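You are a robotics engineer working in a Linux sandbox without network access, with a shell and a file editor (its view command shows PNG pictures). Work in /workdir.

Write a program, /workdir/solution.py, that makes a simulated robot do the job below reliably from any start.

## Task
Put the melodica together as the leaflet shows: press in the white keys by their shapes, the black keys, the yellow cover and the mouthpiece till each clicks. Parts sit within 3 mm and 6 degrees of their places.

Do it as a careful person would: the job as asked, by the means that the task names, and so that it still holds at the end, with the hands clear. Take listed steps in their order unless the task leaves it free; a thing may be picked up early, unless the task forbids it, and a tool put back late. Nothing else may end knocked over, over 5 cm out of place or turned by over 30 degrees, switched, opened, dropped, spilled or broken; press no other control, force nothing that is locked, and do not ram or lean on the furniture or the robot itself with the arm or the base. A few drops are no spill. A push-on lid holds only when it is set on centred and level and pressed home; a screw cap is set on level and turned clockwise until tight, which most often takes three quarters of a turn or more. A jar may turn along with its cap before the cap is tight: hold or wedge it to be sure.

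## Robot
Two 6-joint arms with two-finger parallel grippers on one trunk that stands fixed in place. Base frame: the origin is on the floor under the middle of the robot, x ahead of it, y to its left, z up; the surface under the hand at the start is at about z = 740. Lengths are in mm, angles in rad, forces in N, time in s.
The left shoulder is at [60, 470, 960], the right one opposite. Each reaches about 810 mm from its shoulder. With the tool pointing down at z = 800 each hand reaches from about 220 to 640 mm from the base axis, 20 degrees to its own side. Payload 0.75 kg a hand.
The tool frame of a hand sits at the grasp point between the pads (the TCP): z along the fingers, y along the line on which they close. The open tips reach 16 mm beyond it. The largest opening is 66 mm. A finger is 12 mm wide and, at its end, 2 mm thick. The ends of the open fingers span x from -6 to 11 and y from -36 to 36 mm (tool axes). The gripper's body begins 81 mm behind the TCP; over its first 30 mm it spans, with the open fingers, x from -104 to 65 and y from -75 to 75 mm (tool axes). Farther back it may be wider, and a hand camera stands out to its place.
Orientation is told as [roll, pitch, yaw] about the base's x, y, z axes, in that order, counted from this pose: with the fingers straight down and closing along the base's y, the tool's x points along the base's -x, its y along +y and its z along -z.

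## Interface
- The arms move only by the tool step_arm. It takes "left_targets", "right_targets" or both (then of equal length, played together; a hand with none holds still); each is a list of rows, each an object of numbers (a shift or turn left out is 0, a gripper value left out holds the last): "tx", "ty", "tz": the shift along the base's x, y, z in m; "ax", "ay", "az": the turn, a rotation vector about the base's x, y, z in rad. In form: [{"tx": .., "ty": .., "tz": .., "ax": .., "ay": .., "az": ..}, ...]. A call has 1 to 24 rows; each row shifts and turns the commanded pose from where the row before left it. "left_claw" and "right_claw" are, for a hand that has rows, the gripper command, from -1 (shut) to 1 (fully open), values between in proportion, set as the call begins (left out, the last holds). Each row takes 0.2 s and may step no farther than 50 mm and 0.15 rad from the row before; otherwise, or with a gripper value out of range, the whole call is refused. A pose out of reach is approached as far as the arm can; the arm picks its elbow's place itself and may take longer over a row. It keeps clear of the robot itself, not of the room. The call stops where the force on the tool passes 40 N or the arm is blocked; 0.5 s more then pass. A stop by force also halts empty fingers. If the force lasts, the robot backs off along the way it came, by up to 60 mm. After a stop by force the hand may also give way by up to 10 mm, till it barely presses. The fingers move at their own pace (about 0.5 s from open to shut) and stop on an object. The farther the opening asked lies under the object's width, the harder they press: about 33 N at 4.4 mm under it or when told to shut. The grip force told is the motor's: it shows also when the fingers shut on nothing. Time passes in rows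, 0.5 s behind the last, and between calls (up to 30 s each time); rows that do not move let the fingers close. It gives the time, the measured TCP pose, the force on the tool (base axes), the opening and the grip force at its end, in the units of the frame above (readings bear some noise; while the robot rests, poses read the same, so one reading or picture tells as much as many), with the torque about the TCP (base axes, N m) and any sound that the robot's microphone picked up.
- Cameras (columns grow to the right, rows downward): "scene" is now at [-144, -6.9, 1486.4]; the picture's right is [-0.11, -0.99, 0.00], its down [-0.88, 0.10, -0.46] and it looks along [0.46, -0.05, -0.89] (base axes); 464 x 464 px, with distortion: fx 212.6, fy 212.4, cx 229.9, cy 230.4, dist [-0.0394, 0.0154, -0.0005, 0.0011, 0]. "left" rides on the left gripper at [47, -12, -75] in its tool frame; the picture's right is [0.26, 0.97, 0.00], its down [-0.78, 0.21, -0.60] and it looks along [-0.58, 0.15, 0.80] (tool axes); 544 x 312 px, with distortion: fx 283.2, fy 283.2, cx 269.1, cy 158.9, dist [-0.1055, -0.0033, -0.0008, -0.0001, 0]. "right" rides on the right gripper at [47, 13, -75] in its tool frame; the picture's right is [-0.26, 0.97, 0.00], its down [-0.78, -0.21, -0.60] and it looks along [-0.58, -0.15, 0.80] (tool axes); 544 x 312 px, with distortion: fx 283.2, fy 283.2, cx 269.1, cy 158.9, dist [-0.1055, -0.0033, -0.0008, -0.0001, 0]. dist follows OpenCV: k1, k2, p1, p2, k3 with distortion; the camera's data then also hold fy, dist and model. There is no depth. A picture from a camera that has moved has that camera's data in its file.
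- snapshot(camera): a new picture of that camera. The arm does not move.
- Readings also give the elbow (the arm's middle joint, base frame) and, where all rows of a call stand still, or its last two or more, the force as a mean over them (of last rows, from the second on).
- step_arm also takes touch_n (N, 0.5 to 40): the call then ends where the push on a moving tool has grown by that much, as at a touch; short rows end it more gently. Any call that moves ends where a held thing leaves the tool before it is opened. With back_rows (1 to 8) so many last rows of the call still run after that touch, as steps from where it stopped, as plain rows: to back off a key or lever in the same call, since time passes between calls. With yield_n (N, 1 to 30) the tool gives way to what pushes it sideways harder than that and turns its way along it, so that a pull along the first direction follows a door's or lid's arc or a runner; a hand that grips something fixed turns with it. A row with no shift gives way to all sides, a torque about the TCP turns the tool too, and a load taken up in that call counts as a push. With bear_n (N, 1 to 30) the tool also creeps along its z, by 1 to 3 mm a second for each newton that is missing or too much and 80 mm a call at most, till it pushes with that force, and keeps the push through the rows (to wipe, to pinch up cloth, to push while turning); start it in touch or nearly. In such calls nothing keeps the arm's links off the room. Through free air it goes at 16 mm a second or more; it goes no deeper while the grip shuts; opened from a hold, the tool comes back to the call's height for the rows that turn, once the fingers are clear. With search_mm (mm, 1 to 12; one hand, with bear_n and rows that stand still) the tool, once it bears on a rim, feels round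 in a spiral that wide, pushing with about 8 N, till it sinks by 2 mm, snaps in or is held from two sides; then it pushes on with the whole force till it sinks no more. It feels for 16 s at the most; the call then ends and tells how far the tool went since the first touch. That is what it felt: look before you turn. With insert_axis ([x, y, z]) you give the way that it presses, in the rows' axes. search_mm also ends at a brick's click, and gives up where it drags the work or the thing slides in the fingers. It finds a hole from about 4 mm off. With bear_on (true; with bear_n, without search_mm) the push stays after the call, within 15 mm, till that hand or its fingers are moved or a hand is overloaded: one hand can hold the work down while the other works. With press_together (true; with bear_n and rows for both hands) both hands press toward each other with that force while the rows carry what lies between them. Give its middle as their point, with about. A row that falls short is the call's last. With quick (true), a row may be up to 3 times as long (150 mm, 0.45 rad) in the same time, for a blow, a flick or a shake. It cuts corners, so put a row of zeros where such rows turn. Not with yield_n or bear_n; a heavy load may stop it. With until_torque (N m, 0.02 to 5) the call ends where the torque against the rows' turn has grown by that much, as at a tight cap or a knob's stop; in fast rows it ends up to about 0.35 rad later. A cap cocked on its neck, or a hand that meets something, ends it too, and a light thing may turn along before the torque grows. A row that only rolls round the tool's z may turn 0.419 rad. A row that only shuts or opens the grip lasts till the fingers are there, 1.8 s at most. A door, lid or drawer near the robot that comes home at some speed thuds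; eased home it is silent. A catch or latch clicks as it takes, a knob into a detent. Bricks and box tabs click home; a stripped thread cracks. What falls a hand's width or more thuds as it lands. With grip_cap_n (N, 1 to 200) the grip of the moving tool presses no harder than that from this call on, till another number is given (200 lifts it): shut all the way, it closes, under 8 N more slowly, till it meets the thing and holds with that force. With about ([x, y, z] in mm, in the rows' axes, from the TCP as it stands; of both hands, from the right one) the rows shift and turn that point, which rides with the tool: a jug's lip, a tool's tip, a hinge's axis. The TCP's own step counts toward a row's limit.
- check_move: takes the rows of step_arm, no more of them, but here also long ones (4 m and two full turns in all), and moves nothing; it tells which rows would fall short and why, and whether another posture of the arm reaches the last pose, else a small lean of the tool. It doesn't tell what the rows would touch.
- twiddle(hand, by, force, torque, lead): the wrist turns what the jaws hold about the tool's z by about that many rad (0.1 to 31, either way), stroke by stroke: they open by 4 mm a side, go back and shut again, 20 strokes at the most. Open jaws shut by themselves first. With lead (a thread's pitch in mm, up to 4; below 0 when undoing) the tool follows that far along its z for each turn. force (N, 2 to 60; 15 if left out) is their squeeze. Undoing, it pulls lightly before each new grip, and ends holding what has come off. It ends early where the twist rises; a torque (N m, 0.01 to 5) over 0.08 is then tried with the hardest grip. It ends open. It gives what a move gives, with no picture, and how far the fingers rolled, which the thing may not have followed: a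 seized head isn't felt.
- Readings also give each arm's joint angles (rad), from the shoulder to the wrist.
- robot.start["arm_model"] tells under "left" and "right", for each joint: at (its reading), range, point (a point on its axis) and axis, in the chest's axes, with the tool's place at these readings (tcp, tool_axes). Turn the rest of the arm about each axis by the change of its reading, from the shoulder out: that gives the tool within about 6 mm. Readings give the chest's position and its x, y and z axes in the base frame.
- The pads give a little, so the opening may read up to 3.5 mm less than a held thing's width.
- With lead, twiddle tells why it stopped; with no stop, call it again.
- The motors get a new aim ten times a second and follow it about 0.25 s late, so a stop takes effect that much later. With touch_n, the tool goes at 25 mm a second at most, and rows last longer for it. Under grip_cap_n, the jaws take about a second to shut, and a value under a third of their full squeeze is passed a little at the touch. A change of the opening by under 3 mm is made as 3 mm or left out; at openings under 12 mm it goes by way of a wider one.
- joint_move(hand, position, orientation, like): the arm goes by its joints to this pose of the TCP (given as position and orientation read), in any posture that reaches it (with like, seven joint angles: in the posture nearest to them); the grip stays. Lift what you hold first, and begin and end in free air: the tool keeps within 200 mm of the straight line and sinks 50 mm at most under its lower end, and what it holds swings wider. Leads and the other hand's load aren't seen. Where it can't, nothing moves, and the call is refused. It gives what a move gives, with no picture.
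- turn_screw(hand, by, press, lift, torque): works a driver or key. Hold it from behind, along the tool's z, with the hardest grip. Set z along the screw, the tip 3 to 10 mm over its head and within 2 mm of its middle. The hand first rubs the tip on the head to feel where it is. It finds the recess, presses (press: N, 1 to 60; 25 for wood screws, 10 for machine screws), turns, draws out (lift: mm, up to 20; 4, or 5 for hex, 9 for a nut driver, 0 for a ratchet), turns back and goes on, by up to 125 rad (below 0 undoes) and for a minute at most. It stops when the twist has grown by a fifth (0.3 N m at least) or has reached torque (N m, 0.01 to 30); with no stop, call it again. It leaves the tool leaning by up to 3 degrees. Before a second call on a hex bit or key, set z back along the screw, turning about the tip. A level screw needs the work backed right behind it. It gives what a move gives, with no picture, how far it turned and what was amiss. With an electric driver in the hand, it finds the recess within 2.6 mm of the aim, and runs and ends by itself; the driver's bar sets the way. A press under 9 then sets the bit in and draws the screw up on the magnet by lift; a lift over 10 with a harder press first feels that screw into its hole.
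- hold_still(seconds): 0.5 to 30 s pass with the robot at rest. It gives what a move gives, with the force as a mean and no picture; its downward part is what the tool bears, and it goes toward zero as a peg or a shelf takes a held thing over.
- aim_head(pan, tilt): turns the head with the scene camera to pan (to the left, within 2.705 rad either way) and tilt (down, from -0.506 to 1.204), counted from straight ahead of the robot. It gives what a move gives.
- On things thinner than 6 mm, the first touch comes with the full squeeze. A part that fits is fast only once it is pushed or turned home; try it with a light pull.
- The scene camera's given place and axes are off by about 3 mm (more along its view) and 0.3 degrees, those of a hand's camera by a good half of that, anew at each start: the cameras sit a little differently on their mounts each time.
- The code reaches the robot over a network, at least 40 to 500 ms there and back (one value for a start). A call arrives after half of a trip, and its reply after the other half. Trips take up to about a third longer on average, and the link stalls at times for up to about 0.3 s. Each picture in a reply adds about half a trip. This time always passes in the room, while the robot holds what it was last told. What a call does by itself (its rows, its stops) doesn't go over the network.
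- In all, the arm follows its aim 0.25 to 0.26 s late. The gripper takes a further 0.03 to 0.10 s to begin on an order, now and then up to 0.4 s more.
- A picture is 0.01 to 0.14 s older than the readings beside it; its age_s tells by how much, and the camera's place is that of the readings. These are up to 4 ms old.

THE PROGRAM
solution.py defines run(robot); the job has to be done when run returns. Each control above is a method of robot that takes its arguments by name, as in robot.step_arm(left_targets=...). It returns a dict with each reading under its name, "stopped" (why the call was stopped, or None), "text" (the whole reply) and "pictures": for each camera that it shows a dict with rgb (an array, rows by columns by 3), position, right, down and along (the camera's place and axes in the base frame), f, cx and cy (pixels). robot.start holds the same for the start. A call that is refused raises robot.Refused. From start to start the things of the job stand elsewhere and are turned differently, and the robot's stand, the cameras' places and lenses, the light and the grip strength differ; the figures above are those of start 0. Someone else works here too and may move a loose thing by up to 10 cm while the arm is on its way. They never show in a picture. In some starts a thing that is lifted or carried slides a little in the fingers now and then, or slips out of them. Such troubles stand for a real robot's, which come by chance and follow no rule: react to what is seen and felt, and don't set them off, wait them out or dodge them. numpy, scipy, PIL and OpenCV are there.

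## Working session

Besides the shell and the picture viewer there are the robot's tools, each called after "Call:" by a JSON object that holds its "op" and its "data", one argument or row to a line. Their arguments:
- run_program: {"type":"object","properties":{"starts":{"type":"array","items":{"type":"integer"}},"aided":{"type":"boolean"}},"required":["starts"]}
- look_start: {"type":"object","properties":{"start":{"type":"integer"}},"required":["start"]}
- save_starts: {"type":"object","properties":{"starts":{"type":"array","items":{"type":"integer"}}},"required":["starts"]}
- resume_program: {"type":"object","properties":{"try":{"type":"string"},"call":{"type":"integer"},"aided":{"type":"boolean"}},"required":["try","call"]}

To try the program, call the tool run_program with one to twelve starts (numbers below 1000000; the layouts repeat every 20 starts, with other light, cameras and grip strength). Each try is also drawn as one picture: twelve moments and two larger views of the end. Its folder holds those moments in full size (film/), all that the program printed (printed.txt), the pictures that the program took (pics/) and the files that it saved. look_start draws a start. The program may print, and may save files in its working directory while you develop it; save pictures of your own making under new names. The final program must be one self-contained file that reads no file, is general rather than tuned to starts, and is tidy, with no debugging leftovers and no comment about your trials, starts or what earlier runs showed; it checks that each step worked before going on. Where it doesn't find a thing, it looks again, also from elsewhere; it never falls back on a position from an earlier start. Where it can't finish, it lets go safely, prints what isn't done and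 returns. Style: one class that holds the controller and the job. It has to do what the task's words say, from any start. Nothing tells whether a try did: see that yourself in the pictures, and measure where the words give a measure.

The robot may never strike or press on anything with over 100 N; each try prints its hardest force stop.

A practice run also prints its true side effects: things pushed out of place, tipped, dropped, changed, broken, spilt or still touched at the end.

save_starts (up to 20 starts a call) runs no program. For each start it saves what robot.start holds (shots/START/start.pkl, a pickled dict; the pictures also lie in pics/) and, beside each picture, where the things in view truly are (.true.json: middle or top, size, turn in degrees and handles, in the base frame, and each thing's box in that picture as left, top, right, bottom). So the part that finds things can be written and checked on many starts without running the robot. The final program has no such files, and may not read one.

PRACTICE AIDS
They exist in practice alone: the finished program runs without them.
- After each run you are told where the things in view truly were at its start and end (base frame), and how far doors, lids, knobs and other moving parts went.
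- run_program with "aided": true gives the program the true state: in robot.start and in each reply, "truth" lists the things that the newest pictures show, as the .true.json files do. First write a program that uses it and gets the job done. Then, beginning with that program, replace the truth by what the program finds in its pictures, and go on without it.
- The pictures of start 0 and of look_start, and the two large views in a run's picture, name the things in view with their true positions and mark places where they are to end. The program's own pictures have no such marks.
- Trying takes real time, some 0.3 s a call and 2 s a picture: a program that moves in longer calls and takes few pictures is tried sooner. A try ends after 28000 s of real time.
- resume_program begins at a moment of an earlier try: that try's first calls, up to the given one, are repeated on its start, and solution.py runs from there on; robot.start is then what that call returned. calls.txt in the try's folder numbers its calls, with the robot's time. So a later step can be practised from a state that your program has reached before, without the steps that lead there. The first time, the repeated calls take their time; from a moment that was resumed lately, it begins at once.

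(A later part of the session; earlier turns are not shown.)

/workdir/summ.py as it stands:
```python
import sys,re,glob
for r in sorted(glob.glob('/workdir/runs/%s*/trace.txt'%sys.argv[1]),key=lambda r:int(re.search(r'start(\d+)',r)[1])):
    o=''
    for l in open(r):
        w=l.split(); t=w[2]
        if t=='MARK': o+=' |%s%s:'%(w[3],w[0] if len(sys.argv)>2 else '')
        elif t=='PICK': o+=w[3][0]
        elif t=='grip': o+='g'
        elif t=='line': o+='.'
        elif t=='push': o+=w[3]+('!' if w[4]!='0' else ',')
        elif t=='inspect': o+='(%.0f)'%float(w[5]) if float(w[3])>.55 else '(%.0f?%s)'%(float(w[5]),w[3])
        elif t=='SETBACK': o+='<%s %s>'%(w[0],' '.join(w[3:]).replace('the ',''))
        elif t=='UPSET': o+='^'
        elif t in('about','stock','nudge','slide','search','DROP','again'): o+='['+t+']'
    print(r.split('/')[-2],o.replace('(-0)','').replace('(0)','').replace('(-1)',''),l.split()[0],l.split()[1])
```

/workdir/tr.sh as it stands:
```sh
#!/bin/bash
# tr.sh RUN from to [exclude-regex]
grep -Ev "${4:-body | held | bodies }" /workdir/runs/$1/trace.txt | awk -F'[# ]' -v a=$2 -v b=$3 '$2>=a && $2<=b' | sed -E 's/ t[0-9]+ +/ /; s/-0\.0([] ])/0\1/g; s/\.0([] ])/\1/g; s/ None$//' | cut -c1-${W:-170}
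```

Call:
{"op": "run_program", "data": {
  "starts": [400,402,403,404,406,407,409,410,405,416,415,419]
}}

```text
start 400: the program ran to its end; ended at 1598 s after 1053 calls; force stops 0; side effects: none; picture: runs/049_start400/film.png
truly, at the start (base frame, mm): melodica body middle [430.0, -65.0, 758.0], turned -94.0 degrees; white melodica key middle [348.0, -378.0, 758.0], turned -90.0 degrees; white melodica key middle [348.0, -243.0, 758.0], turned -90.0 degrees; white melodica key middle [488.0, -333.0, 758.0], turned -90.0 degrees; white melodica key middle [373.0, -497.0, 750.0], turned 67.0 degrees; white melodica key middle [348.0, -288.0, 758.0], turned -90.0 degrees; white melodica key middle [488.0, -378.0, 758.0], turned -90.0 degrees; white melodica key middle [488.0, -243.0, 758.0], turned -90.0 degrees; white melodica key middle [348.0, -333.0, 758.0], turned -90.0 degrees; white melodica key middle [505.0, -489.0, 753.0], turned 12.0 degrees; white melodica key middle [488.0, -288.0, 758.0], turned -90.0 degrees; black melodica key middle [612.0, 443.0, 748.0], turned 76.0 degrees; black melodica key middle [567.0, 380.0, 762.0], turned -58.0 degrees; black melodica key middle [288.0, 209.0, 745.0], turned 2.0 degrees; black melodica key middle [531.0, 143.0, 745.0], turned 113.0 degrees; black melodica key middle [703.0, 405.0, 749.0], turned 40.0 degrees
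truly, at the end (base frame, mm): melodica body middle [418.0, -65.0, 758.0], turned -92.0 degrees; white melodica key middle [408.0, -118.0, 765.0], turned -92.0 degrees; white melodica key middle [413.0, 11.0, 766.0], turned -92.0 degrees; white melodica key middle [409.0, -97.0, 766.0], turned -92.0 degrees; white melodica key middle [414.0, 32.0, 766.0], turned -92.0 degrees; white melodica key middle [410.0, -75.0, 765.0], turned -92.0 degrees; white melodica key middle [410.0, -54.0, 766.0], turned -92.0 degrees; white melodica key middle [412.0, -11.0, 765.0], turned -92.0 degrees; white melodica key middle [411.0, -32.0, 765.0], turned -92.0 degrees; white melodica key middle [407.0, -140.0, 766.0], turned -92.0 degrees; white melodica key middle [406.0, -161.0, 765.0], turned -92.0 degrees; black melodica key middle [433.0, -66.0, 770.0], turned -92.0 degrees; black melodica key middle [437.0, 20.0, 770.0], turned -92.0 degrees; black melodica key middle [434.0, -44.0, 770.0], turned -92.0 degrees; black melodica key middle [433.0, -87.0, 770.0], turned -92.0 degrees; black melodica key middle [430.0, -152.0, 770.0], turned -92.0 degrees
All parts are in place.

start 402: the program ran to its end; ended at 1360 s after 1047 calls; force stops 0; side effects: none; picture: runs/049_start402/film.png
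truly, at the start (base frame, mm): melodica body middle [503.0, -18.0, 758.0], turned -90.0 degrees; white melodica key middle [398.0, -378.0, 758.0], turned -90.0 degrees; white melodica key middle [398.0, -243.0, 758.0], turned -90.0 degrees; white melodica key middle [538.0, -333.0, 758.0], turned -90.0 degrees; white melodica key middle [394.0, -439.0, 758.0], turned -74.0 degrees; white melodica key middle [398.0, -288.0, 758.0], turned -90.0 degrees; white melodica key middle [538.0, -378.0, 758.0], turned -90.0 degrees; white melodica key middle [519.0, -200.0, 750.0], turned 92.0 degrees; white melodica key middle [398.0, -333.0, 758.0], turned -90.0 degrees; white melodica key middle [615.0, -485.0, 750.0], turned 81.0 degrees; white melodica key middle [538.0, -288.0, 758.0], turned -90.0 degrees; black melodica key middle [595.0, 381.0, 748.0], turned 147.0 degrees; black melodica key middle [390.0, 335.0, 745.0], turned -175.0 degrees; black melodica key middle [582.0, 265.0, 763.0], turned -123.0 degrees; black melodica key middle [525.0, 242.0, 750.0], turned -48.0 degrees; black melodica key middle [461.0, 416.0, 745.0], turned -58.0 degrees
truly, at the end (base frame, mm): melodica body middle [491.0, -19.0, 758.0], turned -89.0 degrees; white melodica key middle [481.0, 78.0, 765.0], turned -89.0 degrees; white melodica key middle [483.0, -8.0, 766.0], turned -89.0 degrees; white melodica key middle [486.0, -116.0, 766.0], turned -89.0 degrees; white melodica key middle [485.0, -73.0, 766.0], turned -89.0 degrees; white melodica key middle [482.0, 56.0, 765.0], turned -89.0 degrees; white melodica key middle [483.0, -30.0, 766.0], turned -89.0 degrees; white melodica key middle [482.0, 35.0, 766.0], turned -89.0 degrees; white melodica key middle [483.0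, 13.0, 766.0], turned -89.0 degrees; white melodica key middle [485.0, -94.0, 766.0], turned -89.0 degrees; white melodica key middle [484.0, -51.0, 766.0], turned -89.0 degrees; black melodica key middle [506.0, 3.0, 770.0], turned -89.0 degrees; black melodica key middle [507.0, -40.0, 770.0], turned -89.0 degrees; black melodica key middle [504.0, 68.0, 770.0], turned -89.0 degrees; black melodica key middle [508.0, -83.0, 770.0], turned -89.0 degrees; black melodica key middle [506.0, -18.0, 770.0], turned -89.0 degrees
All parts are in place.

start 403: the program ran to its end; ended at 1697 s after 1000 calls; force stops 0; side effects: none; picture: runs/049_start403/film.png
truly, at the start (base frame, mm): melodica body middle [453.0, -18.0, 758.0], turned -90.0 degrees; white melodica key middle [319.0, -360.0, 758.0], turned -92.0 degrees; white melodica key middle [324.0, -225.0, 758.0], turned -92.0 degrees; white melodica key middle [460.0, -320.0, 758.0], turned -92.0 degrees; white melodica key middle [318.0, -405.0, 758.0], turned -92.0 degrees; white melodica key middle [322.0, -270.0, 758.0], turned -92.0 degrees; white melodica key middle [459.0, -365.0, 758.0], turned -92.0 degrees; white melodica key middle [464.0, -230.0, 758.0], turned -92.0 degrees; white melodica key middle [321.0, -315.0, 758.0], turned -92.0 degrees; white melodica key middle [403.0, -495.0, 750.0], turned 95.0 degrees; white melodica key middle [462.0, -275.0, 758.0], turned -92.0 degrees; black melodica key middle [443.0, 423.0, 750.0], turned -175.0 degrees; black melodica key middle [398.0, 357.0, 763.0], turned -92.0 degrees; black melodica key middle [396.0, 312.0, 763.0], turned -92.0 degrees; black melodica key middle [437.0, 190.0, 745.0], turned 65.0 degrees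; black melodica key middle [527.0, 420.0, 750.0], turned 87.0 degrees
truly, at the end (base frame, mm): melodica body middle [440.0, -21.0, 758.0], turned -89.0 degrees; white melodica key middle [432.0, 11.0, 765.0], turned -89.0 degrees; white melodica key middle [433.0, -97.0, 766.0], turned -89.0 degrees; white melodica key middle [433.0, -118.0, 766.0], turned -89.0 degrees; white melodica key middle [433.0, -75.0, 766.0], turned -89.0 degrees; white melodica key middle [432.0, 54.0, 766.0], turned -89.0 degrees; white melodica key middle [432.0, -32.0, 766.0], turned -89.0 degrees; white melodica key middle [432.0, 32.0, 766.0], turned -89.0 degrees; white melodica key middle [431.0, 75.0, 765.0], turned -89.0 degrees; white melodica key middle [432.0, -11.0, 766.0], turned -89.0 degrees; white melodica key middle [432.0, -54.0, 766.0], turned -89.0 degrees; black melodica key middle [456.0, -42.0, 770.0], turned -89.0 degrees; black melodica key middle [455.0, 0.0, 770.0], turned -89.0 degrees; black melodica key middle [454.0, 43.0, 770.0], turned -89.0 degrees; black melodica key middle [455.0, -21.0, 770.0], turned -89.0 degrees; black melodica key middle [456.0, -86.0, 770.0], turned -89.0 degrees
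All parts are in place.

start 404: the program ran to its end; ended at 1886 s after 1163 calls; force stops 0; side effects: none; picture: runs/049_start404/film.png
truly, at the start (base frame, mm): melodica body middle [404.0, -94.0, 758.0], turned 81.0 degrees; white melodica key middle [295.0, -464.0, 758.0], turned -91.0 degrees; white melodica key middle [297.0, -329.0, 758.0], turned -91.0 degrees; white melodica key middle [435.0, -421.0, 758.0], turned -91.0 degrees; white melodica key middle [294.0, -509.0, 758.0], turned -91.0 degrees; white melodica key middle [296.0, -374.0, 758.0], turned -91.0 degrees; white melodica key middle [435.0, -466.0, 758.0], turned -91.0 degrees; white melodica key middle [437.0, -331.0, 758.0], turned -91.0 degrees; white melodica key middle [296.0, -419.0, 758.0], turned -91.0 degrees; white melodica key middle [464.0, -528.0, 758.0], turned 99.0 degrees; white melodica key middle [436.0, -376.0, 758.0], turned -91.0 degrees; black melodica key middle [307.0, 283.0, 745.0], turned 33.0 degrees; black melodica key middle [417.0, 281.0, 763.0], turned -98.0 degrees; black melodica key middle [369.0, 237.0, 747.0], turned -180.0 degrees; black melodica key middle [435.0, 108.0, 745.0], turned 69.0 degrees; black melodica key middle [448.0, 341.0, 750.0], turned 179.0 degrees
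truly, at the end (base frame, mm): melodica body middle [402.0, -94.0, 758.0], turned 80.0 degrees; white melodica key middle [419.0, -43.0, 766.0], turned 80.0 degrees; white melodica key middle [411.0, -85.0, 766.0], turned 80.0 degrees; white melodica key middle [426.0, 0.0, 766.0], turned 80.0 degrees; white melodica key middle [404.0, -128.0, 765.0], turned 80.0 degrees; white melodica key middle [422.0, -21.0, 766.0], turned 80.0 degrees; white melodica key middle [408.0, -106.0, 765.0], turned 80.0 degrees; white melodica key middle [400.0, -149.0, 765.0], turned 80.0 degrees; white melodica key middle [393.0, -191.0, 765.0], turned 80.0 degrees; white melodica key middle [397.0, -170.0, 766.0], turned 80.0 degrees; white melodica key middle [415.0, -64.0, 766.0], turned 80.0 degrees; black melodica key middle [398.0, -28.0, 770.0], turned 80.0 degrees; black melodica key middle [373.0, -177.0, 770.0], turned 80.0 degrees; black melodica key middle [390.0, -71.0, 770.0], turned 80.0 degrees; black melodica key middle [387.0, -92.0, 770.0], turned 80.0 degrees; black melodica key middle [401.0, -7.0, 770.0], turned 80.0 degrees
All parts are in place.

start 406: the program ran to its end; ended at 1623 s after 1165 calls; force stops 0; side effects: none; picture: runs/049_start406/film.png
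truly, at the start (base frame, mm): melodica body middle [460.0, -31.0, 758.0], turned 89.0 degrees; white melodica key middle [360.0, -415.0, 758.0], turned -89.0 degrees; white melodica key middle [289.0, -234.0, 750.0], turned 128.0 degrees; white melodica key middle [499.0, -367.0, 758.0], turned -89.0 degrees; white melodica key middle [317.0, -524.0, 750.0], turned -94.0 degrees; white melodica key middle [358.0, -325.0, 758.0], turned -89.0 degrees; white melodica key middle [500.0, -412.0, 758.0], turned -89.0 degrees; white melodica key middle [473.0, -210.0, 750.0], turned -71.0 degrees; white melodica key middle [359.0, -370.0, 758.0], turned -89.0 degrees; white melodica key middle [636.0, -477.0, 750.0], turned -53.0 degrees; white melodica key middle [498.0, -322.0, 758.0], turned -89.0 degrees; black melodica key middle [422.0, 341.0, 746.0], turned 86.0 degrees; black melodica key middle [436.0, 262.0, 763.0], turned -96.0 degrees; black melodica key middle [431.0, 218.0, 763.0], turned -96.0 degrees; black melodica key middle [382.0, 171.0, 749.0], turned 174.0 degrees; black melodica key middle [637.0, 388.0, 745.0], turned 55.0 degrees
truly, at the end (base frame, mm): melodica body middle [462.0, -35.0, 758.0], turned 89.0 degrees; white melodica key middle [468.0, -67.0, 766.0], turned 89.0 degrees; white melodica key middle [469.0, -24.0, 766.0], turned 89.0 degrees; white melodica key middle [468.0, -89.0, 766.0], turned 89.0 degrees; white melodica key middle [469.0, 19.0, 765.0], turned 89.0 degrees; white melodica key middle [468.0, -110.0, 766.0], turned 89.0 degrees; white melodica key middle [469.0, -46.0, 766.0], turned 89.0 degrees; white melodica key middle [470.0, 62.0, 766.0], turned 89.0 degrees; white melodica key middle [468.0, -132.0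, 765.0], turned 89.0 degrees; white melodica key middle [470.0, 40.0, 766.0], turned 89.0 degrees; white melodica key middle [469.0, -3.0, 766.0], turned 89.0 degrees; black melodica key middle [447.0, 51.0, 770.0], turned 89.0 degrees; black melodica key middle [445.0, -99.0, 770.0], turned 89.0 degrees; black melodica key middle [445.0, -121.0, 770.0], turned 89.0 degrees; black melodica key middle [446.0, -35.0, 770.0], turned 89.0 degrees; black melodica key middle [445.0, -56.0, 770.0], turned 89.0 degrees
All parts are in place.

start 407: the program ran to its end; ended at 3603 s after 2046 calls; force stops 27, the hardest at 40 N; side effects: none; picture: runs/049_start407/film.png
truly, at the start (base frame, mm): melodica body middle [503.0, -32.0, 758.0], turned -92.0 degrees; white melodica key middle [422.0, -462.0, 758.0], turned -94.0 degrees; white melodica key middle [429.0, -313.0, 758.0], turned 91.0 degrees; white melodica key middle [565.0, -428.0, 758.0], turned -94.0 degrees; white melodica key middle [419.0, -507.0, 758.0], turned -94.0 degrees; white melodica key middle [428.0, -373.0, 758.0], turned -94.0 degrees; white melodica key middle [561.0, -472.0, 758.0], turned -94.0 degrees; white melodica key middle [571.0, -338.0, 758.0], turned -94.0 degrees; white melodica key middle [425.0, -418.0, 758.0], turned -94.0 degrees; white melodica key middle [469.0, -587.0, 750.0], turned 70.0 degrees; white melodica key middle [568.0, -383.0, 758.0], turned -94.0 degrees; black melodica key middle [389.0, 338.0, 745.0], turned 83.0 degrees; black melodica key middle [505.0, 254.0, 748.0], turned 179.0 degrees; black melodica key middle [562.0, 209.0, 763.0], turned -91.0 degrees; black melodica key middle [561.0, 164.0, 763.0], turned -91.0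 degrees; black melodica key middle [545.0, 407.0, 745.0], turned -75.0 degrees
truly, at the end (base frame, mm): melodica body middle [510.0, -16.0, 758.0], turned -87.0 degrees; white melodica key middle [501.0, 15.0, 765.0], turned -87.0 degrees; white melodica key middle [502.0, -6.0, 766.0], turned -87.0 degrees; white melodica key middle [500.0, 37.0, 766.0], turned -87.0 degrees; white melodica key middle [498.0, 80.0, 766.0], turned -87.0 degrees; white melodica key middle [499.0, 58.0, 766.0], turned -87.0 degrees; white melodica key middle [506.0, -92.0, 765.0], turned -87.0 degrees; white melodica key middle [507.0, -113.0, 766.0], turned -87.0 degrees; white melodica key middle [505.0, -70.0, 765.0], turned -87.0 degrees; white melodica key middle [503.0, -27.0, 765.0], turned -87.0 degrees; white melodica key middle [504.0, -49.0, 765.0], turned -87.0 degrees; black melodica key middle [526.0, -16.0, 770.0], turned -87.0 degrees; black melodica key middle [525.0, 6.0, 770.0], turned -87.0 degrees; black melodica key middle [523.0, 49.0, 770.0], turned -87.0 degrees; black melodica key middle [522.0, 70.0, 770.0], turned -87.0 degrees; black melodica key middle [527.0, -37.0, 770.0], turned -87.0 degrees
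All parts are in place.

start 409: the program ran to its end; ended at 1656 s after 1075 calls; force stops 0; side effects: none; picture: runs/049_start409/film.png
truly, at the start (base frame, mm): melodica body middle [453.0, -18.0, 758.0], turned -90.0 degrees; white melodica key middle [348.0, -378.0, 758.0], turned -90.0 degrees; white melodica key middle [253.0, -262.0, 750.0], turned -172.0 degrees; white melodica key middle [488.0, -333.0, 758.0], turned -90.0 degrees; white melodica key middle [372.0, -522.0, 750.0], turned 164.0 degrees; white melodica key middle [348.0, -288.0, 758.0], turned -90.0 degrees; white melodica key middle [488.0, -378.0, 758.0], turned -90.0 degrees; white melodica key middle [488.0, -243.0, 758.0], turned -90.0 degrees; white melodica key middle [348.0, -333.0, 758.0], turned -90.0 degrees; white melodica key middle [512.0, -459.0, 754.0], turned 59.0 degrees; white melodica key middle [488.0, -288.0, 758.0], turned -90.0 degrees; black melodica key middle [399.0, 420.0, 745.0], turned 142.0 degrees; black melodica key middle [457.0, 320.0, 762.0], turned 117.0 degrees; black melodica key middle [468.0, 261.0, 750.0], turned 8.0 degrees; black melodica key middle [475.0, 177.0, 745.0], turned 143.0 degrees; black melodica key middle [588.0, 437.0, 745.0], turned 108.0 degrees
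truly, at the end (base frame, mm): melodica body middle [446.0, -14.0, 758.0], turned -91.0 degrees; white melodica key middle [439.0, 83.0, 765.0], turned -91.0 degrees; white melodica key middle [437.0, -89.0, 765.0], turned -91.0 degrees; white melodica key middle [436.0, -110.0, 765.0], turned -91.0 degrees; white melodica key middle [438.0, 19.0, 765.0], turned -91.0 degrees; white melodica key middle [439.0, 62.0, 766.0], turned -91.0 degrees; white melodica key middle [438.0, -3.0, 766.0], turned -91.0 degrees; white melodica key middle [439.0, 40.0, 765.0], turned -91.0 degrees; white melodica key middle [437.0, -67.0, 766.0], turned -91.0 degrees; white melodica key middle [438.0, -24.0, 766.0], turned -91.0 degrees; white melodica key middle [437.0, -46.0, 766.0], turned -91.0 degrees; black melodica key middle [462.0, 8.0, 770.0], turned -91.0 degrees; black melodica key middle [462.0, 72.0, 770.0], turned -91.0 degrees; black melodica key middle [460.0, -35.0, 770.0], turned -91.0 degrees; black melodica key middle [462.0, 51.0, 770.0], turned -91.0 degrees; black melodica key middle [461.0, -14.0, 770.0], turned -91.0 degrees
All parts are in place.

start 410: the program ran to its end; ended at 1446 s after 1083 calls; force stops 1, the hardest at 40 N; side effects: none; picture: runs/049_start410/film.png
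truly, at the start (base frame, mm): melodica body middle [486.0, -42.0, 758.0], turned -105.0 degrees; white melodica key middle [337.0, -384.0, 758.0], turned -88.0 degrees; white melodica key middle [333.0, -249.0, 758.0], turned -88.0 degrees; white melodica key middle [476.0, -334.0, 758.0], turned -88.0 degrees; white melodica key middle [305.0, -544.0, 750.0], turned 111.0 degrees; white melodica key middle [335.0, -294.0, 758.0], turned -88.0 degrees; white melodica key middle [513.0, -403.0, 757.0], turned 91.0 degrees; white melodica key middle [497.0, -227.0, 758.0], turned -82.0 degrees; white melodica key middle [336.0, -339.0, 758.0], turned -88.0 degrees; white melodica key middle [550.0, -503.0, 750.0], turned -81.0 degrees; white melodica key middle [511.0, -291.0, 757.0], turned 84.0 degrees; black melodica key middle [437.0, 502.0, 745.0], turned 8.0 degrees; black melodica key middle [366.0, 299.0, 750.0], turned 9.0 degrees; black melodica key middle [387.0, 215.0, 761.0], turned 112.0 degrees; black melodica key middle [417.0, 185.0, 763.0], turned -83.0 degrees; black melodica key middle [593.0, 493.0, 745.0], turned -135.0 degrees
truly, at the end (base frame, mm): melodica body middle [479.0, -37.0, 758.0], turned -106.0 degrees; white melodica key middle [457.0, -86.0, 766.0], turned -106.0 degrees; white melodica key middle [492.0, 38.0, 766.0], turned -106.0 degrees; white melodica key middle [445.0, -128.0, 765.0], turned -106.0 degrees; white melodica key middle [480.0, -3.0, 766.0], turned -106.0 degrees; white melodica key middle [474.0, -24.0, 766.0], turned -106.0 degrees; white melodica key middle [451.0, -107.0, 766.0], turned -106.0 degrees; white melodica key middle [463.0, -66.0, 765.0], turned -106.0 degrees; white melodica key middle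 [498.0, 59.0, 766.0], turned -106.0 degrees; white melodica key middle [469.0, -45.0, 766.0], turned -106.0 degrees; white melodica key middle [486.0, 17.0, 766.0], turned -106.0 degrees; black melodica key middle [500.0, -20.0, 770.0], turned -106.0 degrees; black melodica key middle [470.0, -124.0, 770.0], turned -106.0 degrees; black melodica key middle [517.0, 42.0, 770.0], turned -106.0 degrees; black melodica key middle [511.0, 21.0, 770.0], turned -106.0 degrees; black melodica key middle [494.0, -41.0, 770.0], turned -106.0 degrees
All parts are in place.

start 405: the program ran to its end; ended at 1633 s after 1213 calls; force stops 0; side effects: none; picture: runs/049_start405/film.png
truly, at the start (base frame, mm): melodica body middle [422.0, 69.0, 758.0], turned 96.0 degrees; white melodica key middle [352.0, -384.0, 758.0], turned -85.0 degrees; white melodica key middle [340.0, -249.0, 758.0], turned -85.0 degrees; white melodica key middle [487.0, -326.0, 758.0], turned -85.0 degrees; white melodica key middle [356.0, -429.0, 758.0], turned -85.0 degrees; white melodica key middle [243.0, -312.0, 750.0], turned 0.0 degrees; white melodica key middle [491.0, -371.0, 758.0], turned -85.0 degrees; white melodica key middle [479.0, -237.0, 758.0], turned -85.0 degrees; white melodica key middle [348.0, -339.0, 758.0], turned -85.0 degrees; white melodica key middle [335.0, -527.0, 750.0], turned 75.0 degrees; white melodica key middle [483.0, -282.0, 758.0], turned -85.0 degrees; black melodica key middle [446.0, 420.0, 745.0], turned -162.0 degrees; black melodica key middle [285.0, 335.0, 745.0], turned -40.0 degrees; black melodica key middle [562.0, 302.0, 763.0], turned -63.0 degrees; black melodica key middle [611.0, 280.0, 750.0], turned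 32.0 degrees; black melodica key middle [574.0, 433.0, 750.0], turned 147.0 degrees
truly, at the end (base frame, mm): melodica body middle [418.0, 53.0, 758.0], turned 97.0 degrees; white melodica key middle [430.0, 22.0, 766.0], turned 97.0 degrees; white melodica key middle [435.0, -21.0, 766.0], turned 97.0 degrees; white melodica key middle [432.0, 1.0, 766.0], turned 97.0 degrees; white melodica key middle [419.0, 107.0, 766.0], turned 97.0 degrees; white melodica key middle [416.0, 129.0, 766.0], turned 97.0 degrees; white melodica key middle [427.0, 43.0, 766.0], turned 97.0 degrees; white melodica key middle [421.0, 86.0, 765.0], turned 97.0 degrees; white melodica key middle [438.0, -42.0, 766.0], turned 97.0 degrees; white melodica key middle [424.0, 65.0, 765.0], turned 97.0 degrees; white melodica key middle [413.0, 150.0, 766.0], turned 97.0 degrees; black melodica key middle [403.0, 51.0, 770.0], turned 97.0 degrees; black melodica key middle [394.0, 115.0, 770.0], turned 97.0 degrees; black melodica key middle [414.0, -34.0, 770.0], turned 97.0 degrees; black melodica key middle [392.0, 136.0, 770.0], turned 97.0 degrees; black melodica key middle [401.0, 72.0, 770.0], turned 97.0 degrees
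All parts are in place.

start 416: the program ran to its end; ended at 2088 s after 1288 calls; force stops 0; side effects: none; picture: runs/049_start416/film.png
truly, at the start (base frame, mm): melodica body middle [493.0, -29.0, 758.0], turned 73.0 degrees; white melodica key middle [392.0, -413.0, 758.0], turned -88.0 degrees; white melodica key middle [388.0, -278.0, 758.0], turned -88.0 degrees; white melodica key middle [530.0, -364.0, 758.0], turned -88.0 degrees; white melodica key middle [496.0, -564.0, 750.0], turned 4.0 degrees; white melodica key middle [389.0, -323.0, 758.0], turned -88.0 degrees; white melodica key middle [532.0, -409.0, 758.0], turned -88.0 degrees; white melodica key middle [556.0, -272.0, 758.0], turned -96.0 degrees; white melodica key middle [391.0, -368.0, 758.0], turned -88.0 degrees; white melodica key middle [591.0, -509.0, 751.0], turned -88.0 degrees; white melodica key middle [529.0, -319.0, 758.0], turned -88.0 degrees; black melodica key middle [476.0, 426.0, 745.0], turned -23.0 degrees; black melodica key middle [472.0, 287.0, 763.0], turned -92.0 degrees; black melodica key middle [470.0, 242.0, 763.0], turned -92.0 degrees; black melodica key middle [469.0, 197.0, 763.0], turned -92.0 degrees; black melodica key middle [690.0, 245.0, 745.0], turned -50.0 degrees
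truly, at the end (base frame, mm): melodica body middle [485.0, -39.0, 758.0], turned 76.0 degrees; white melodica key middle [485.0, -72.0, 766.0], turned 76.0 degrees; white melodica key middle [490.0, -51.0, 766.0], turned 76.0 degrees; white melodica key middle [480.0, -93.0, 766.0], turned 76.0 degrees; white melodica key middle [470.0, -135.0, 765.0], turned 76.0 degrees; white melodica key middle [474.0, -114.0, 765.0], turned 76.0 degrees; white melodica key middle [510.0, 32.0, 766.0], turned 76.0 degrees; white melodica key middle [500.0, -9.0, 766.0], turned 76.0 degrees; white melodica key middle [505.0, 12.0, 766.0], turned 76.0 degrees; white melodica key middle [495.0, -30.0, 766.0], turned 76.0 degrees; white melodica key middle [515.0, 53.0, 766.0], turned 76.0 degrees; black melodica key middle [455.0, -98.0, 770.0], turned 76.0 degrees; black melodica key middle [465.0, -56.0, 770.0], turned 76.0 degrees; black melodica key middle [485.0, 27.0, 770.0], turned 76.0 degrees; black melodica key middle [450.0, -119.0, 770.0], turned 76.0 degrees; black melodica key middle [490.0, 48.0, 770.0], turned 76.0 degrees
All parts are in place.

start 415: the program ran to its end; ended at 1422 s after 1044 calls; force stops 0; side effects: none; picture: runs/049_start415/film.png
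truly, at the start (base frame, mm): melodica body middle [414.0, 70.0, 758.0], turned -96.0 degrees; white melodica key middle [331.0, -352.0, 758.0], turned -91.0 degrees; white melodica key middle [346.0, -178.0, 750.0], turned -100.0 degrees; white melodica key middle [472.0, -310.0, 758.0], turned -91.0 degrees; white melodica key middle [329.0, -397.0, 758.0], turned -91.0 degrees; white melodica key middle [333.0, -262.0, 758.0], turned -91.0 degrees; white melodica key middle [470.0, -355.0, 758.0], turned -91.0 degrees; white melodica key middle [474.0, -221.0, 758.0], turned -91.0 degrees; white melodica key middle [332.0, -307.0, 758.0], turned -91.0 degrees; white melodica key middle [476.0, -481.0, 750.0], turned -85.0 degrees; white melodica key middle [473.0, -266.0, 758.0], turned -91.0 degrees; black melodica key middle [199.0, 276.0, 745.0], turned -19.0 degrees; black melodica key middle [385.0, 339.0, 763.0], turned -90.0 degrees; black melodica key middle [385.0, 294.0, 763.0], turned -90.0 degrees; black melodica key middle [385.0, 249.0, 763.0], turned -90.0 degrees; black melodica key middle [504.0, 444.0, 745.0], turned -35.0 degrees
truly, at the end (base frame, mm): melodica body middle [423.0, 75.0, 758.0], turned -96.0 degrees; white melodica key middle [418.0, 108.0, 765.0], turned -96.0 degrees; white melodica key middle [422.0, 150.0, 766.0], turned -96.0 degrees; white melodica key middle [405.0, -21.0, 766.0], turned -96.0 degrees; white melodica key middle [425.0, 172.0, 765.0], turned -96.0 degrees; white melodica key middle [414.0, 65.0, 765.0], turned -96.0 degrees; white melodica key middle [407.0, 1.0, 766.0], turned -96.0 degrees; white melodica key middle [420.0, 129.0, 766.0], turned -96.0 degrees; white melodica key middle [409.0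, 22.0, 766.0], turned -96.0 degrees; white melodica key middle [416.0, 86.0, 765.0], turned -96.0 degrees; white melodica key middle [411.0, 44.0, 766.0], turned -96.0 degrees; black melodica key middle [429.0, -12.0, 770.0], turned -96.0 degrees; black melodica key middle [436.0, 52.0, 770.0], turned -96.0 degrees; black melodica key middle [440.0, 95.0, 770.0], turned -96.0 degrees; black melodica key middle [444.0, 137.0, 770.0], turned -96.0 degrees; black melodica key middle [431.0, 9.0, 770.0], turned -96.0 degrees
All parts are in place.

start 419: the program ran to its end; ended at 1709 s after 992 calls; force stops 2, the hardest at 40 N; side effects: none; picture: runs/049_start419/film.png
truly, at the start (base frame, mm): melodica body middle [452.0, 28.0, 758.0], turned -70.0 degrees; white melodica key middle [292.0, -387.0, 758.0], turned -95.0 degrees; white melodica key middle [322.0, -259.0, 758.0], turned -89.0 degrees; white melodica key middle [435.0, -353.0, 758.0], turned -95.0 degrees; white melodica key middle [369.0, -502.0, 750.0], turned -92.0 degrees; white melodica key middle [299.0, -297.0, 758.0], turned -95.0 degrees; white melodica key middle [431.0, -398.0, 758.0], turned -95.0 degrees; white melodica key middle [454.0, -190.0, 750.0], turned 87.0 degrees; white melodica key middle [296.0, -342.0, 758.0], turned -95.0 degrees; white melodica key middle [614.0, -477.0, 750.0], turned -59.0 degrees; white melodica key middle [439.0, -308.0, 758.0], turned -95.0 degrees; black melodica key middle [310.0, 425.0, 745.0], turned -116.0 degrees; black melodica key middle [426.0, 326.0, 763.0], turned -89.0 degrees; black melodica key middle [427.0, 281.0, 763.0], turned -89.0 degrees; black melodica key middle [428.0, 236.0, 763.0],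 turned -89.0 degrees; black melodica key middle [538.0, 374.0, 763.0], turned 129.0 degrees
truly, at the end (base frame, mm): melodica body middle [440.0, 35.0, 758.0], turned -69.0 degrees; white melodica key middle [421.0, 62.0, 765.0], turned -69.0 degrees; white melodica key middle [429.0, 42.0, 766.0], turned -69.0 degrees; white melodica key middle [445.0, 2.0, 765.0], turned -69.0 degrees; white melodica key middle [453.0, -18.0, 766.0], turned -69.0 degrees; white melodica key middle [437.0, 22.0, 766.0], turned -69.0 degrees; white melodica key middle [460.0, -38.0, 765.0], turned -69.0 degrees; white melodica key middle [468.0, -58.0, 766.0], turned -69.0 degrees; white melodica key middle [398.0, 123.0, 765.0], turned -69.0 degrees; white melodica key middle [406.0, 103.0, 766.0], turned -69.0 degrees; white melodica key middle [414.0, 83.0, 766.0], turned -69.0 degrees; black melodica key middle [462.0, 21.0, 770.0], turned -69.0 degrees; black melodica key middle [447.0, 61.0, 770.0], turned -69.0 degrees; black melodica key middle [431.0, 101.0, 770.0], turned -69.0 degrees; black melodica key middle [423.0, 121.0, 770.0], turned -69.0 degrees; black melodica key middle [455.0, 41.0, 770.0], turned -69.0 degrees
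All parts are in place.
```

```bash
cd /workdir; for d in runs/049_*; do echo "$d snaps $(grep -c -i snap $d/calls.txt) thud $(grep -c -i thud $d/calls.txt)"; cat $d/setbacks.txt 2>/dev/null; done; head -3 runs/049_start407/calls.txt; ls runs/049_start407
```

```text
runs/049_start400 snaps 381 thud 0
runs/049_start402 snaps 374 thud 0
runs/049_start403 snaps 371 thud 0
runs/049_start404 snaps 429 thud 0
#685 k13 the part is not where it was
runs/049_start405 snaps 416 thud 0
#586 k9 the part did not find its seat
runs/049_start406 snaps 413 thud 0
#839 k14 the part was not made out in the fingers
runs/049_start407 snaps 678 thud 0
#200 k0 the part slipped out of the fingers
#249 k0 the part is fast in the body
#310 k0 the part is fast in the body
#503 k0 the part did not find its seat
#560 k0 the part is fast in the body
#618 k0 the part is fast in the body
#677 k0 the part is fast in the body
#872 k0 the part did not find its seat
#972 k0 the left hand was stopped
#1294 k7 the part is not where it was
runs/049_start409 snaps 386 thud 0
runs/049_start410 snaps 386 thud 0
#260 k2 there is no way for the right hand
runs/049_start415 snaps 372 thud 0
runs/049_start416 snaps 448 thud 0
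#443 k7 the part has shifted in the fingers
#800 k13 the fingers missed the part
runs/049_start419 snaps 340 thud 0
1 0.2 s snapshot
2 2.9 s step_arm
3 5.1 s step_arm
calls.txt
d
film
film.png
pics
printed.txt
scan.pkl
scan233.pkl
scan294.pkl
scan355.pkl
scan419.pkl
scan542.pkl
scan603.pkl
scan662.pkl
scan722.pkl
scan787.pkl
scan915.pkl
setbacks.txt
solution.py
st
texts.txt
trace.txt
```

```bash
cd /workdir && python summ.py 049_start407 x | cut -c1-3000; python summ.py 049_start416 x | cut -c1-2000
```

```text
049_start407 [stock] |0#124:Lgg..7,12,...7,12,17,.....7,12,17,...<#200 part slipped out of fingers> |0#201:[about][search]Lg<#249 part is fast in body> |0#249:[again][about][search]Lg<#310 part is fast in body> |0#310:[again][about][search][stock]Lgg..............^.^.^.^.^.^.^.^.^.^.^.^.^..^.^.^.^.^.^.^.^.^.^.^.^.^^<#503 part did not find its seat> |0#503:[about][search]Lg<#560 part is fast in body> |0#560:[again][about][search]Lg<#618 part is fast in body> |0#618:[again][about][search]Lg<#677 part is fast in body> |0#677:[again][about][search][stock]Lgg........................................<#872 part did not find its seat> |0#875:[about][search]Lg...7,12,........12,(6)<#972 left hand was stopped> |0#973:(6)12,17! |1#991:Mgg...7,12! |2#1041:Rgg...7,12!(1) |3#1094:Lgg...12,(7)12,17! |4#1159:Mg.......7,12! |5#1196:[slide][again]Mg.........7,12! |6#1257:Rg.7,12! |7#1285:L<#1294 part is not where it was> |7#1294:[about]Lgg...7,12,(6)12! |8#1364:Mg..7,12! |9#1395:Rg.7,12,12,(6)12! |10#1435:bg........7,(1)12!(1) |11#1485:bg..7,(1)12!(1) |12#1529:bgg..7,(5)12! |13#1585:bgg..7,(4)12! |14#1641:bgg..7,(5)12! |15#1699:bgg................7,(5)12!(1) |16#1777:[nudge]g[about]bgg...............7,(6)12! |17#1883:cg..7,............7,(2)12,17,23!(1) |18#1947:[slide][again]mg......7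,12,12,^17,^23,(4)g7,12,^17,^23,^29! #2043 t3591
049_start416 [stock] |0#122:Lg..7,12,12,(6)12! |1#163:Mg..7,12! |2#194:Rg..12,17!(1) |3#224:Lg.....7,12,12,(7)12! |4#270:Mg.....7,12,17,(3)12! |5#317:Mgg..12! |6#360:Rgg..7,12! |7#409:Lgg<#443 part has shifted in fingers> |7#446:gg..7,12,7,(8)12! |8#518:Mgg..7,12,17!(1) |9#567:Rgg..7,12,12,(7)12! |10#625:bgg..7,(4)12! |11#681:bgg..7,(4)12! |12#735:bg......7,(3)12! |13#788:[nudge]g<#800 fingers missed part> |13#800:[about][search]bggg..7,12,(5)12!(1) |14#906:[nudge]g[about][search]bggg..........7,12,(4)12!(1) |15#1042:[nudge]g[about]bg..7,(4)12! |16#1111:bggg..7,12,(3)12!(1) |17#1184:cg..7,(2)12,17!(1) |18#1227:mgg..7,12,^12,^17! #1286 t2078
```

```bash
cd /workdir && for d in runs/049_*; do echo "$d clicks $(grep -c 'heard.*snap' $d/texts.txt) thud $(grep -c -i thud $d/texts.txt)"; done; ./tr.sh 049_start407 124 252 "bodies " | head -120
```

```text
runs/049_start400 clicks 19 thud 0
runs/049_start402 clicks 19 thud 0
runs/049_start403 clicks 19 thud 0
runs/049_start404 clicks 19 thud 0
runs/049_start405 clicks 19 thud 0
runs/049_start406 clicks 19 thud 0
runs/049_start407 clicks 19 thud 0
runs/049_start409 clicks 19 thud 0
runs/049_start410 clicks 19 thud 0
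runs/049_start415 clicks 19 thud 0
runs/049_start416 clicks 19 thud 0
runs/049_start419 clicks 19 thud 0
#124 stock
#124 MARK 0 cpu 19.33
#124 PICK L right [426.8 -504.2 763.6] [0 0 1] 12.42 ([-2.7 49 2] [0 -0.3 -1]) ([0 -49 8.7] [0 0.3 -1])
#127 take right 0.85 53 6.15 [0.2 -0.1 0.1 0.1 0 0.1]
#130 take right 0.85 109 11.19 [0 -0.1 0.4 0.3 0.4 0.2]
#133 grip [0.9 -0.3 0 -0.1 0.2 0] 15.00 14.85
#135 held right 0.89 40 4.27 [0.6 -0.1 -0.5 -0.1 -1.3 0]
#135 CHAIN right 11.35 ([-2.8 48.5 1.7] [0 -0.3 -1]) ([0 -49 8.7] [0 0.3 -1])
#138 held right 0.88 41 3.55 [-0.3 -0.1 -0.2 -0.1 -1.8 -0.1]
#141 take left 0.97 52 8.48 [0 -0.4 0.3 -0.2 0.2 0]
#144 take left 0.95 109 15.46 [0 -0.5 0.5 -0.2 0.3 0]
#147 grip [-0.4 0.5 0.1 0.5 -0.1 0.1] 20.20 20.30
#150 held left 0.87 39 5.86 [-0.9 -0.1 0 0 0 -0.1]
#150 CHAIN left 3.53 ([0.1 -48.5 8.7] [0 0.3 -1])
#157 body 0.94 [0.2 -0.1 0 0 0 0]
#157 held left 0.72 214 19.80 [0.8 -0.1 -1.2 0.4 -0.1 -0.2]
#157 shape L (0.74 0.58 0.45)
#157 off [40.8 40.6] 1.07 [-0.9 0.2 40.7 -0.2 0.1 0.2]
#160 body 0.95 [-0.3 0 0 0 0 0]
#160 held left 0.84 211 15.72 [-0.1 -0.1 -0.4 0 -0.3 -0.1]
#160 shape L (0.85 0.71 0.43)
#160 off [17.8 17.7] 0.67 [0.4 0.4 17.7 -0.1 -0.1 0.2]
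#160 line 17.80 0.67 12.30
#161 line 12.33 0.87 7.50
#164 body 0.94 [-0.1 0.2 -0.1 0 0 0]
#164 held left 0.88 189 13.79 [0.2 0 -0.1 0.1 0 -0.1]
#164 off [8.6 8.6] 1.75 [1.4 1 8.6 0 -0.1 0]
#165 push 7 0 [0 -0.6 0.1]
#166 push 12 0 [-0.2 -3.8 -4.6]
#168 body 0.90 [0 0.5 0.2 0 0 -0.1]
#168 held left 0.82 204 18.32 [0.8 0 -1.3 0.1 14.9 0.3]
#168 off [8.7 26.9] 3.77 [2.1 -2.8 17.6 14.6 0.1 -0.5]
#168 line 26.86 3.77 14.50
#169 line 14.15 1.43 14.50
#170 line 14.54 0.39 9.04
#173 body 0.93 [0 0.2 0.1 0 0 0]
#173 held left 0.85 200 16.57 [0 0 -0.1 -0.2 0 0.1]
#173 off [9.3 9.4] 0.33 [0 -0.3 9.3 0.1 -0.4 -0.2]
#174 push 7 0 [-0.5 0.1 -0.2]
#175 push 12 0 [-0.7 0.1 -1.4]
#176 push 17 0 [-0.1 1.2 -1.1]
#178 body 0.94 [0.5 0.4 -0.1 0 0 0]
#178 held left 0.88 190 15.87 [0.2 0 0 -0.3 0.3 -0.1]
#178 off [8.3 9.1] 1.22 [-0.5 1.1 8.7 0.6 -1 0.1]
#178 line 9.06 1.22 14.50
#179 line 13.39 0.70 7.89
#182 body 0.95 [-0.4 0.6 -0.2 0 0 -0.1]
#182 held left 0.85 199 13.99 [-0.2 0 -0.2 -0.2 0 -0.1]
#182 off [8.7 9.1] 1.96 [1.8 -0.5 8.9 0.3 -0.6 0.1]
#182 line 9.07 1.96 14.50
#183 line 11.69 1.77 14.50
#184 line 15.49 0.37 9.99
#187 body 0.95 [0.8 0.4 0.1 0 0 0]
#187 held left 0.88 185 13.22 [0.1 0 0 -0.1 0 0]
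#187 off [9.2 9.3] 1.09 [-1 -0.5 9.3 0.2 -0.3 0]
#188 push 7 0 [-0.3 0.2 -0.2]
#189 push 12 0 [-0.3 -0.1 -0.3]
#190 push 17 0 [1.1 2.1 4.7]
#192 body 0.93 [-0.6 -0.1 0 0 0 -0.1]
#192 held left 0.83 207 7.92 [0.1 0 0.1 0 0 0]
#192 off [13.9 14.5] 2.33 [1.1 1.9 14.2 0.5 -0.7 0.2]
#192 line 14.48 2.33 14.50
#193 line 14.05 1.54 14.50
#194 line 13.06 0.99 7.56
#197 body 0.95 [1.4 0.5 -0.1 0 0 0.2]
#197 held left 0.87 192 15.27 [0 0 0 0 0.1 0]
#197 off [8.1 8.6] 0.49 [-0.1 -0.5 8.4 0.4 -0.5 -0.2]
#200 SETBACK the part slipped out of the fingers
#201 MARK 0 cpu 25.21
#213 rack 1 0.89 388 [-0.9 -0.3 -0.2]
#213 about [443.7 67 755.1] (mouthpiece [413.9 222.2 755.9] 0.90) (cover [376.3 -12.7 760.2] 0.55) (black [561.7 169.3 764.9] 0.78)
#233 search
#233 found (L [-94.4 -8.1 35.9] 0.91 0.43)
#233 PICK L left [498.1 64.1 775.9] [0 0.1 1] 9.05 ([-2.7 31.3 10] [0 0.5 -0.9])
#237 take left 0.85 81 6.90 [0 0.2 -0.1 0 -0.1 0]
#237 rack 1 0.87 217 [0 -0.7 -0.1]
#240 take left 0.78 166 10.63 [0.2 0.1 -0.3 0.2 -0.4 0]
#244 grip [0.4 0.8 0.2 0.1 -0.1 -0.1] 14.60 14.85
#246 lifted 0.15 165
#249 SETBACK the part is fast in the body
#249 MARK 0 cpu 30.85
```

```bash
cd /workdir && cat sh.py; python sh.py 049_start407 173 197
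```

```text
from exp4 import *
run=sys.argv[1]; ims=[];lab=[]; sc=float(os.environ.get('SC',1.5))
for n in sys.argv[2:]:
    d=loadd(run,n)
    for v in d['views']: ims.append(draw(v,[] if os.environ.get('RAW') else d['shapes'],sc)); lab.append(n+v.hand[0])
sheet(ims,'v/a.png',int(os.environ.get('C',2)),1,lab)
```

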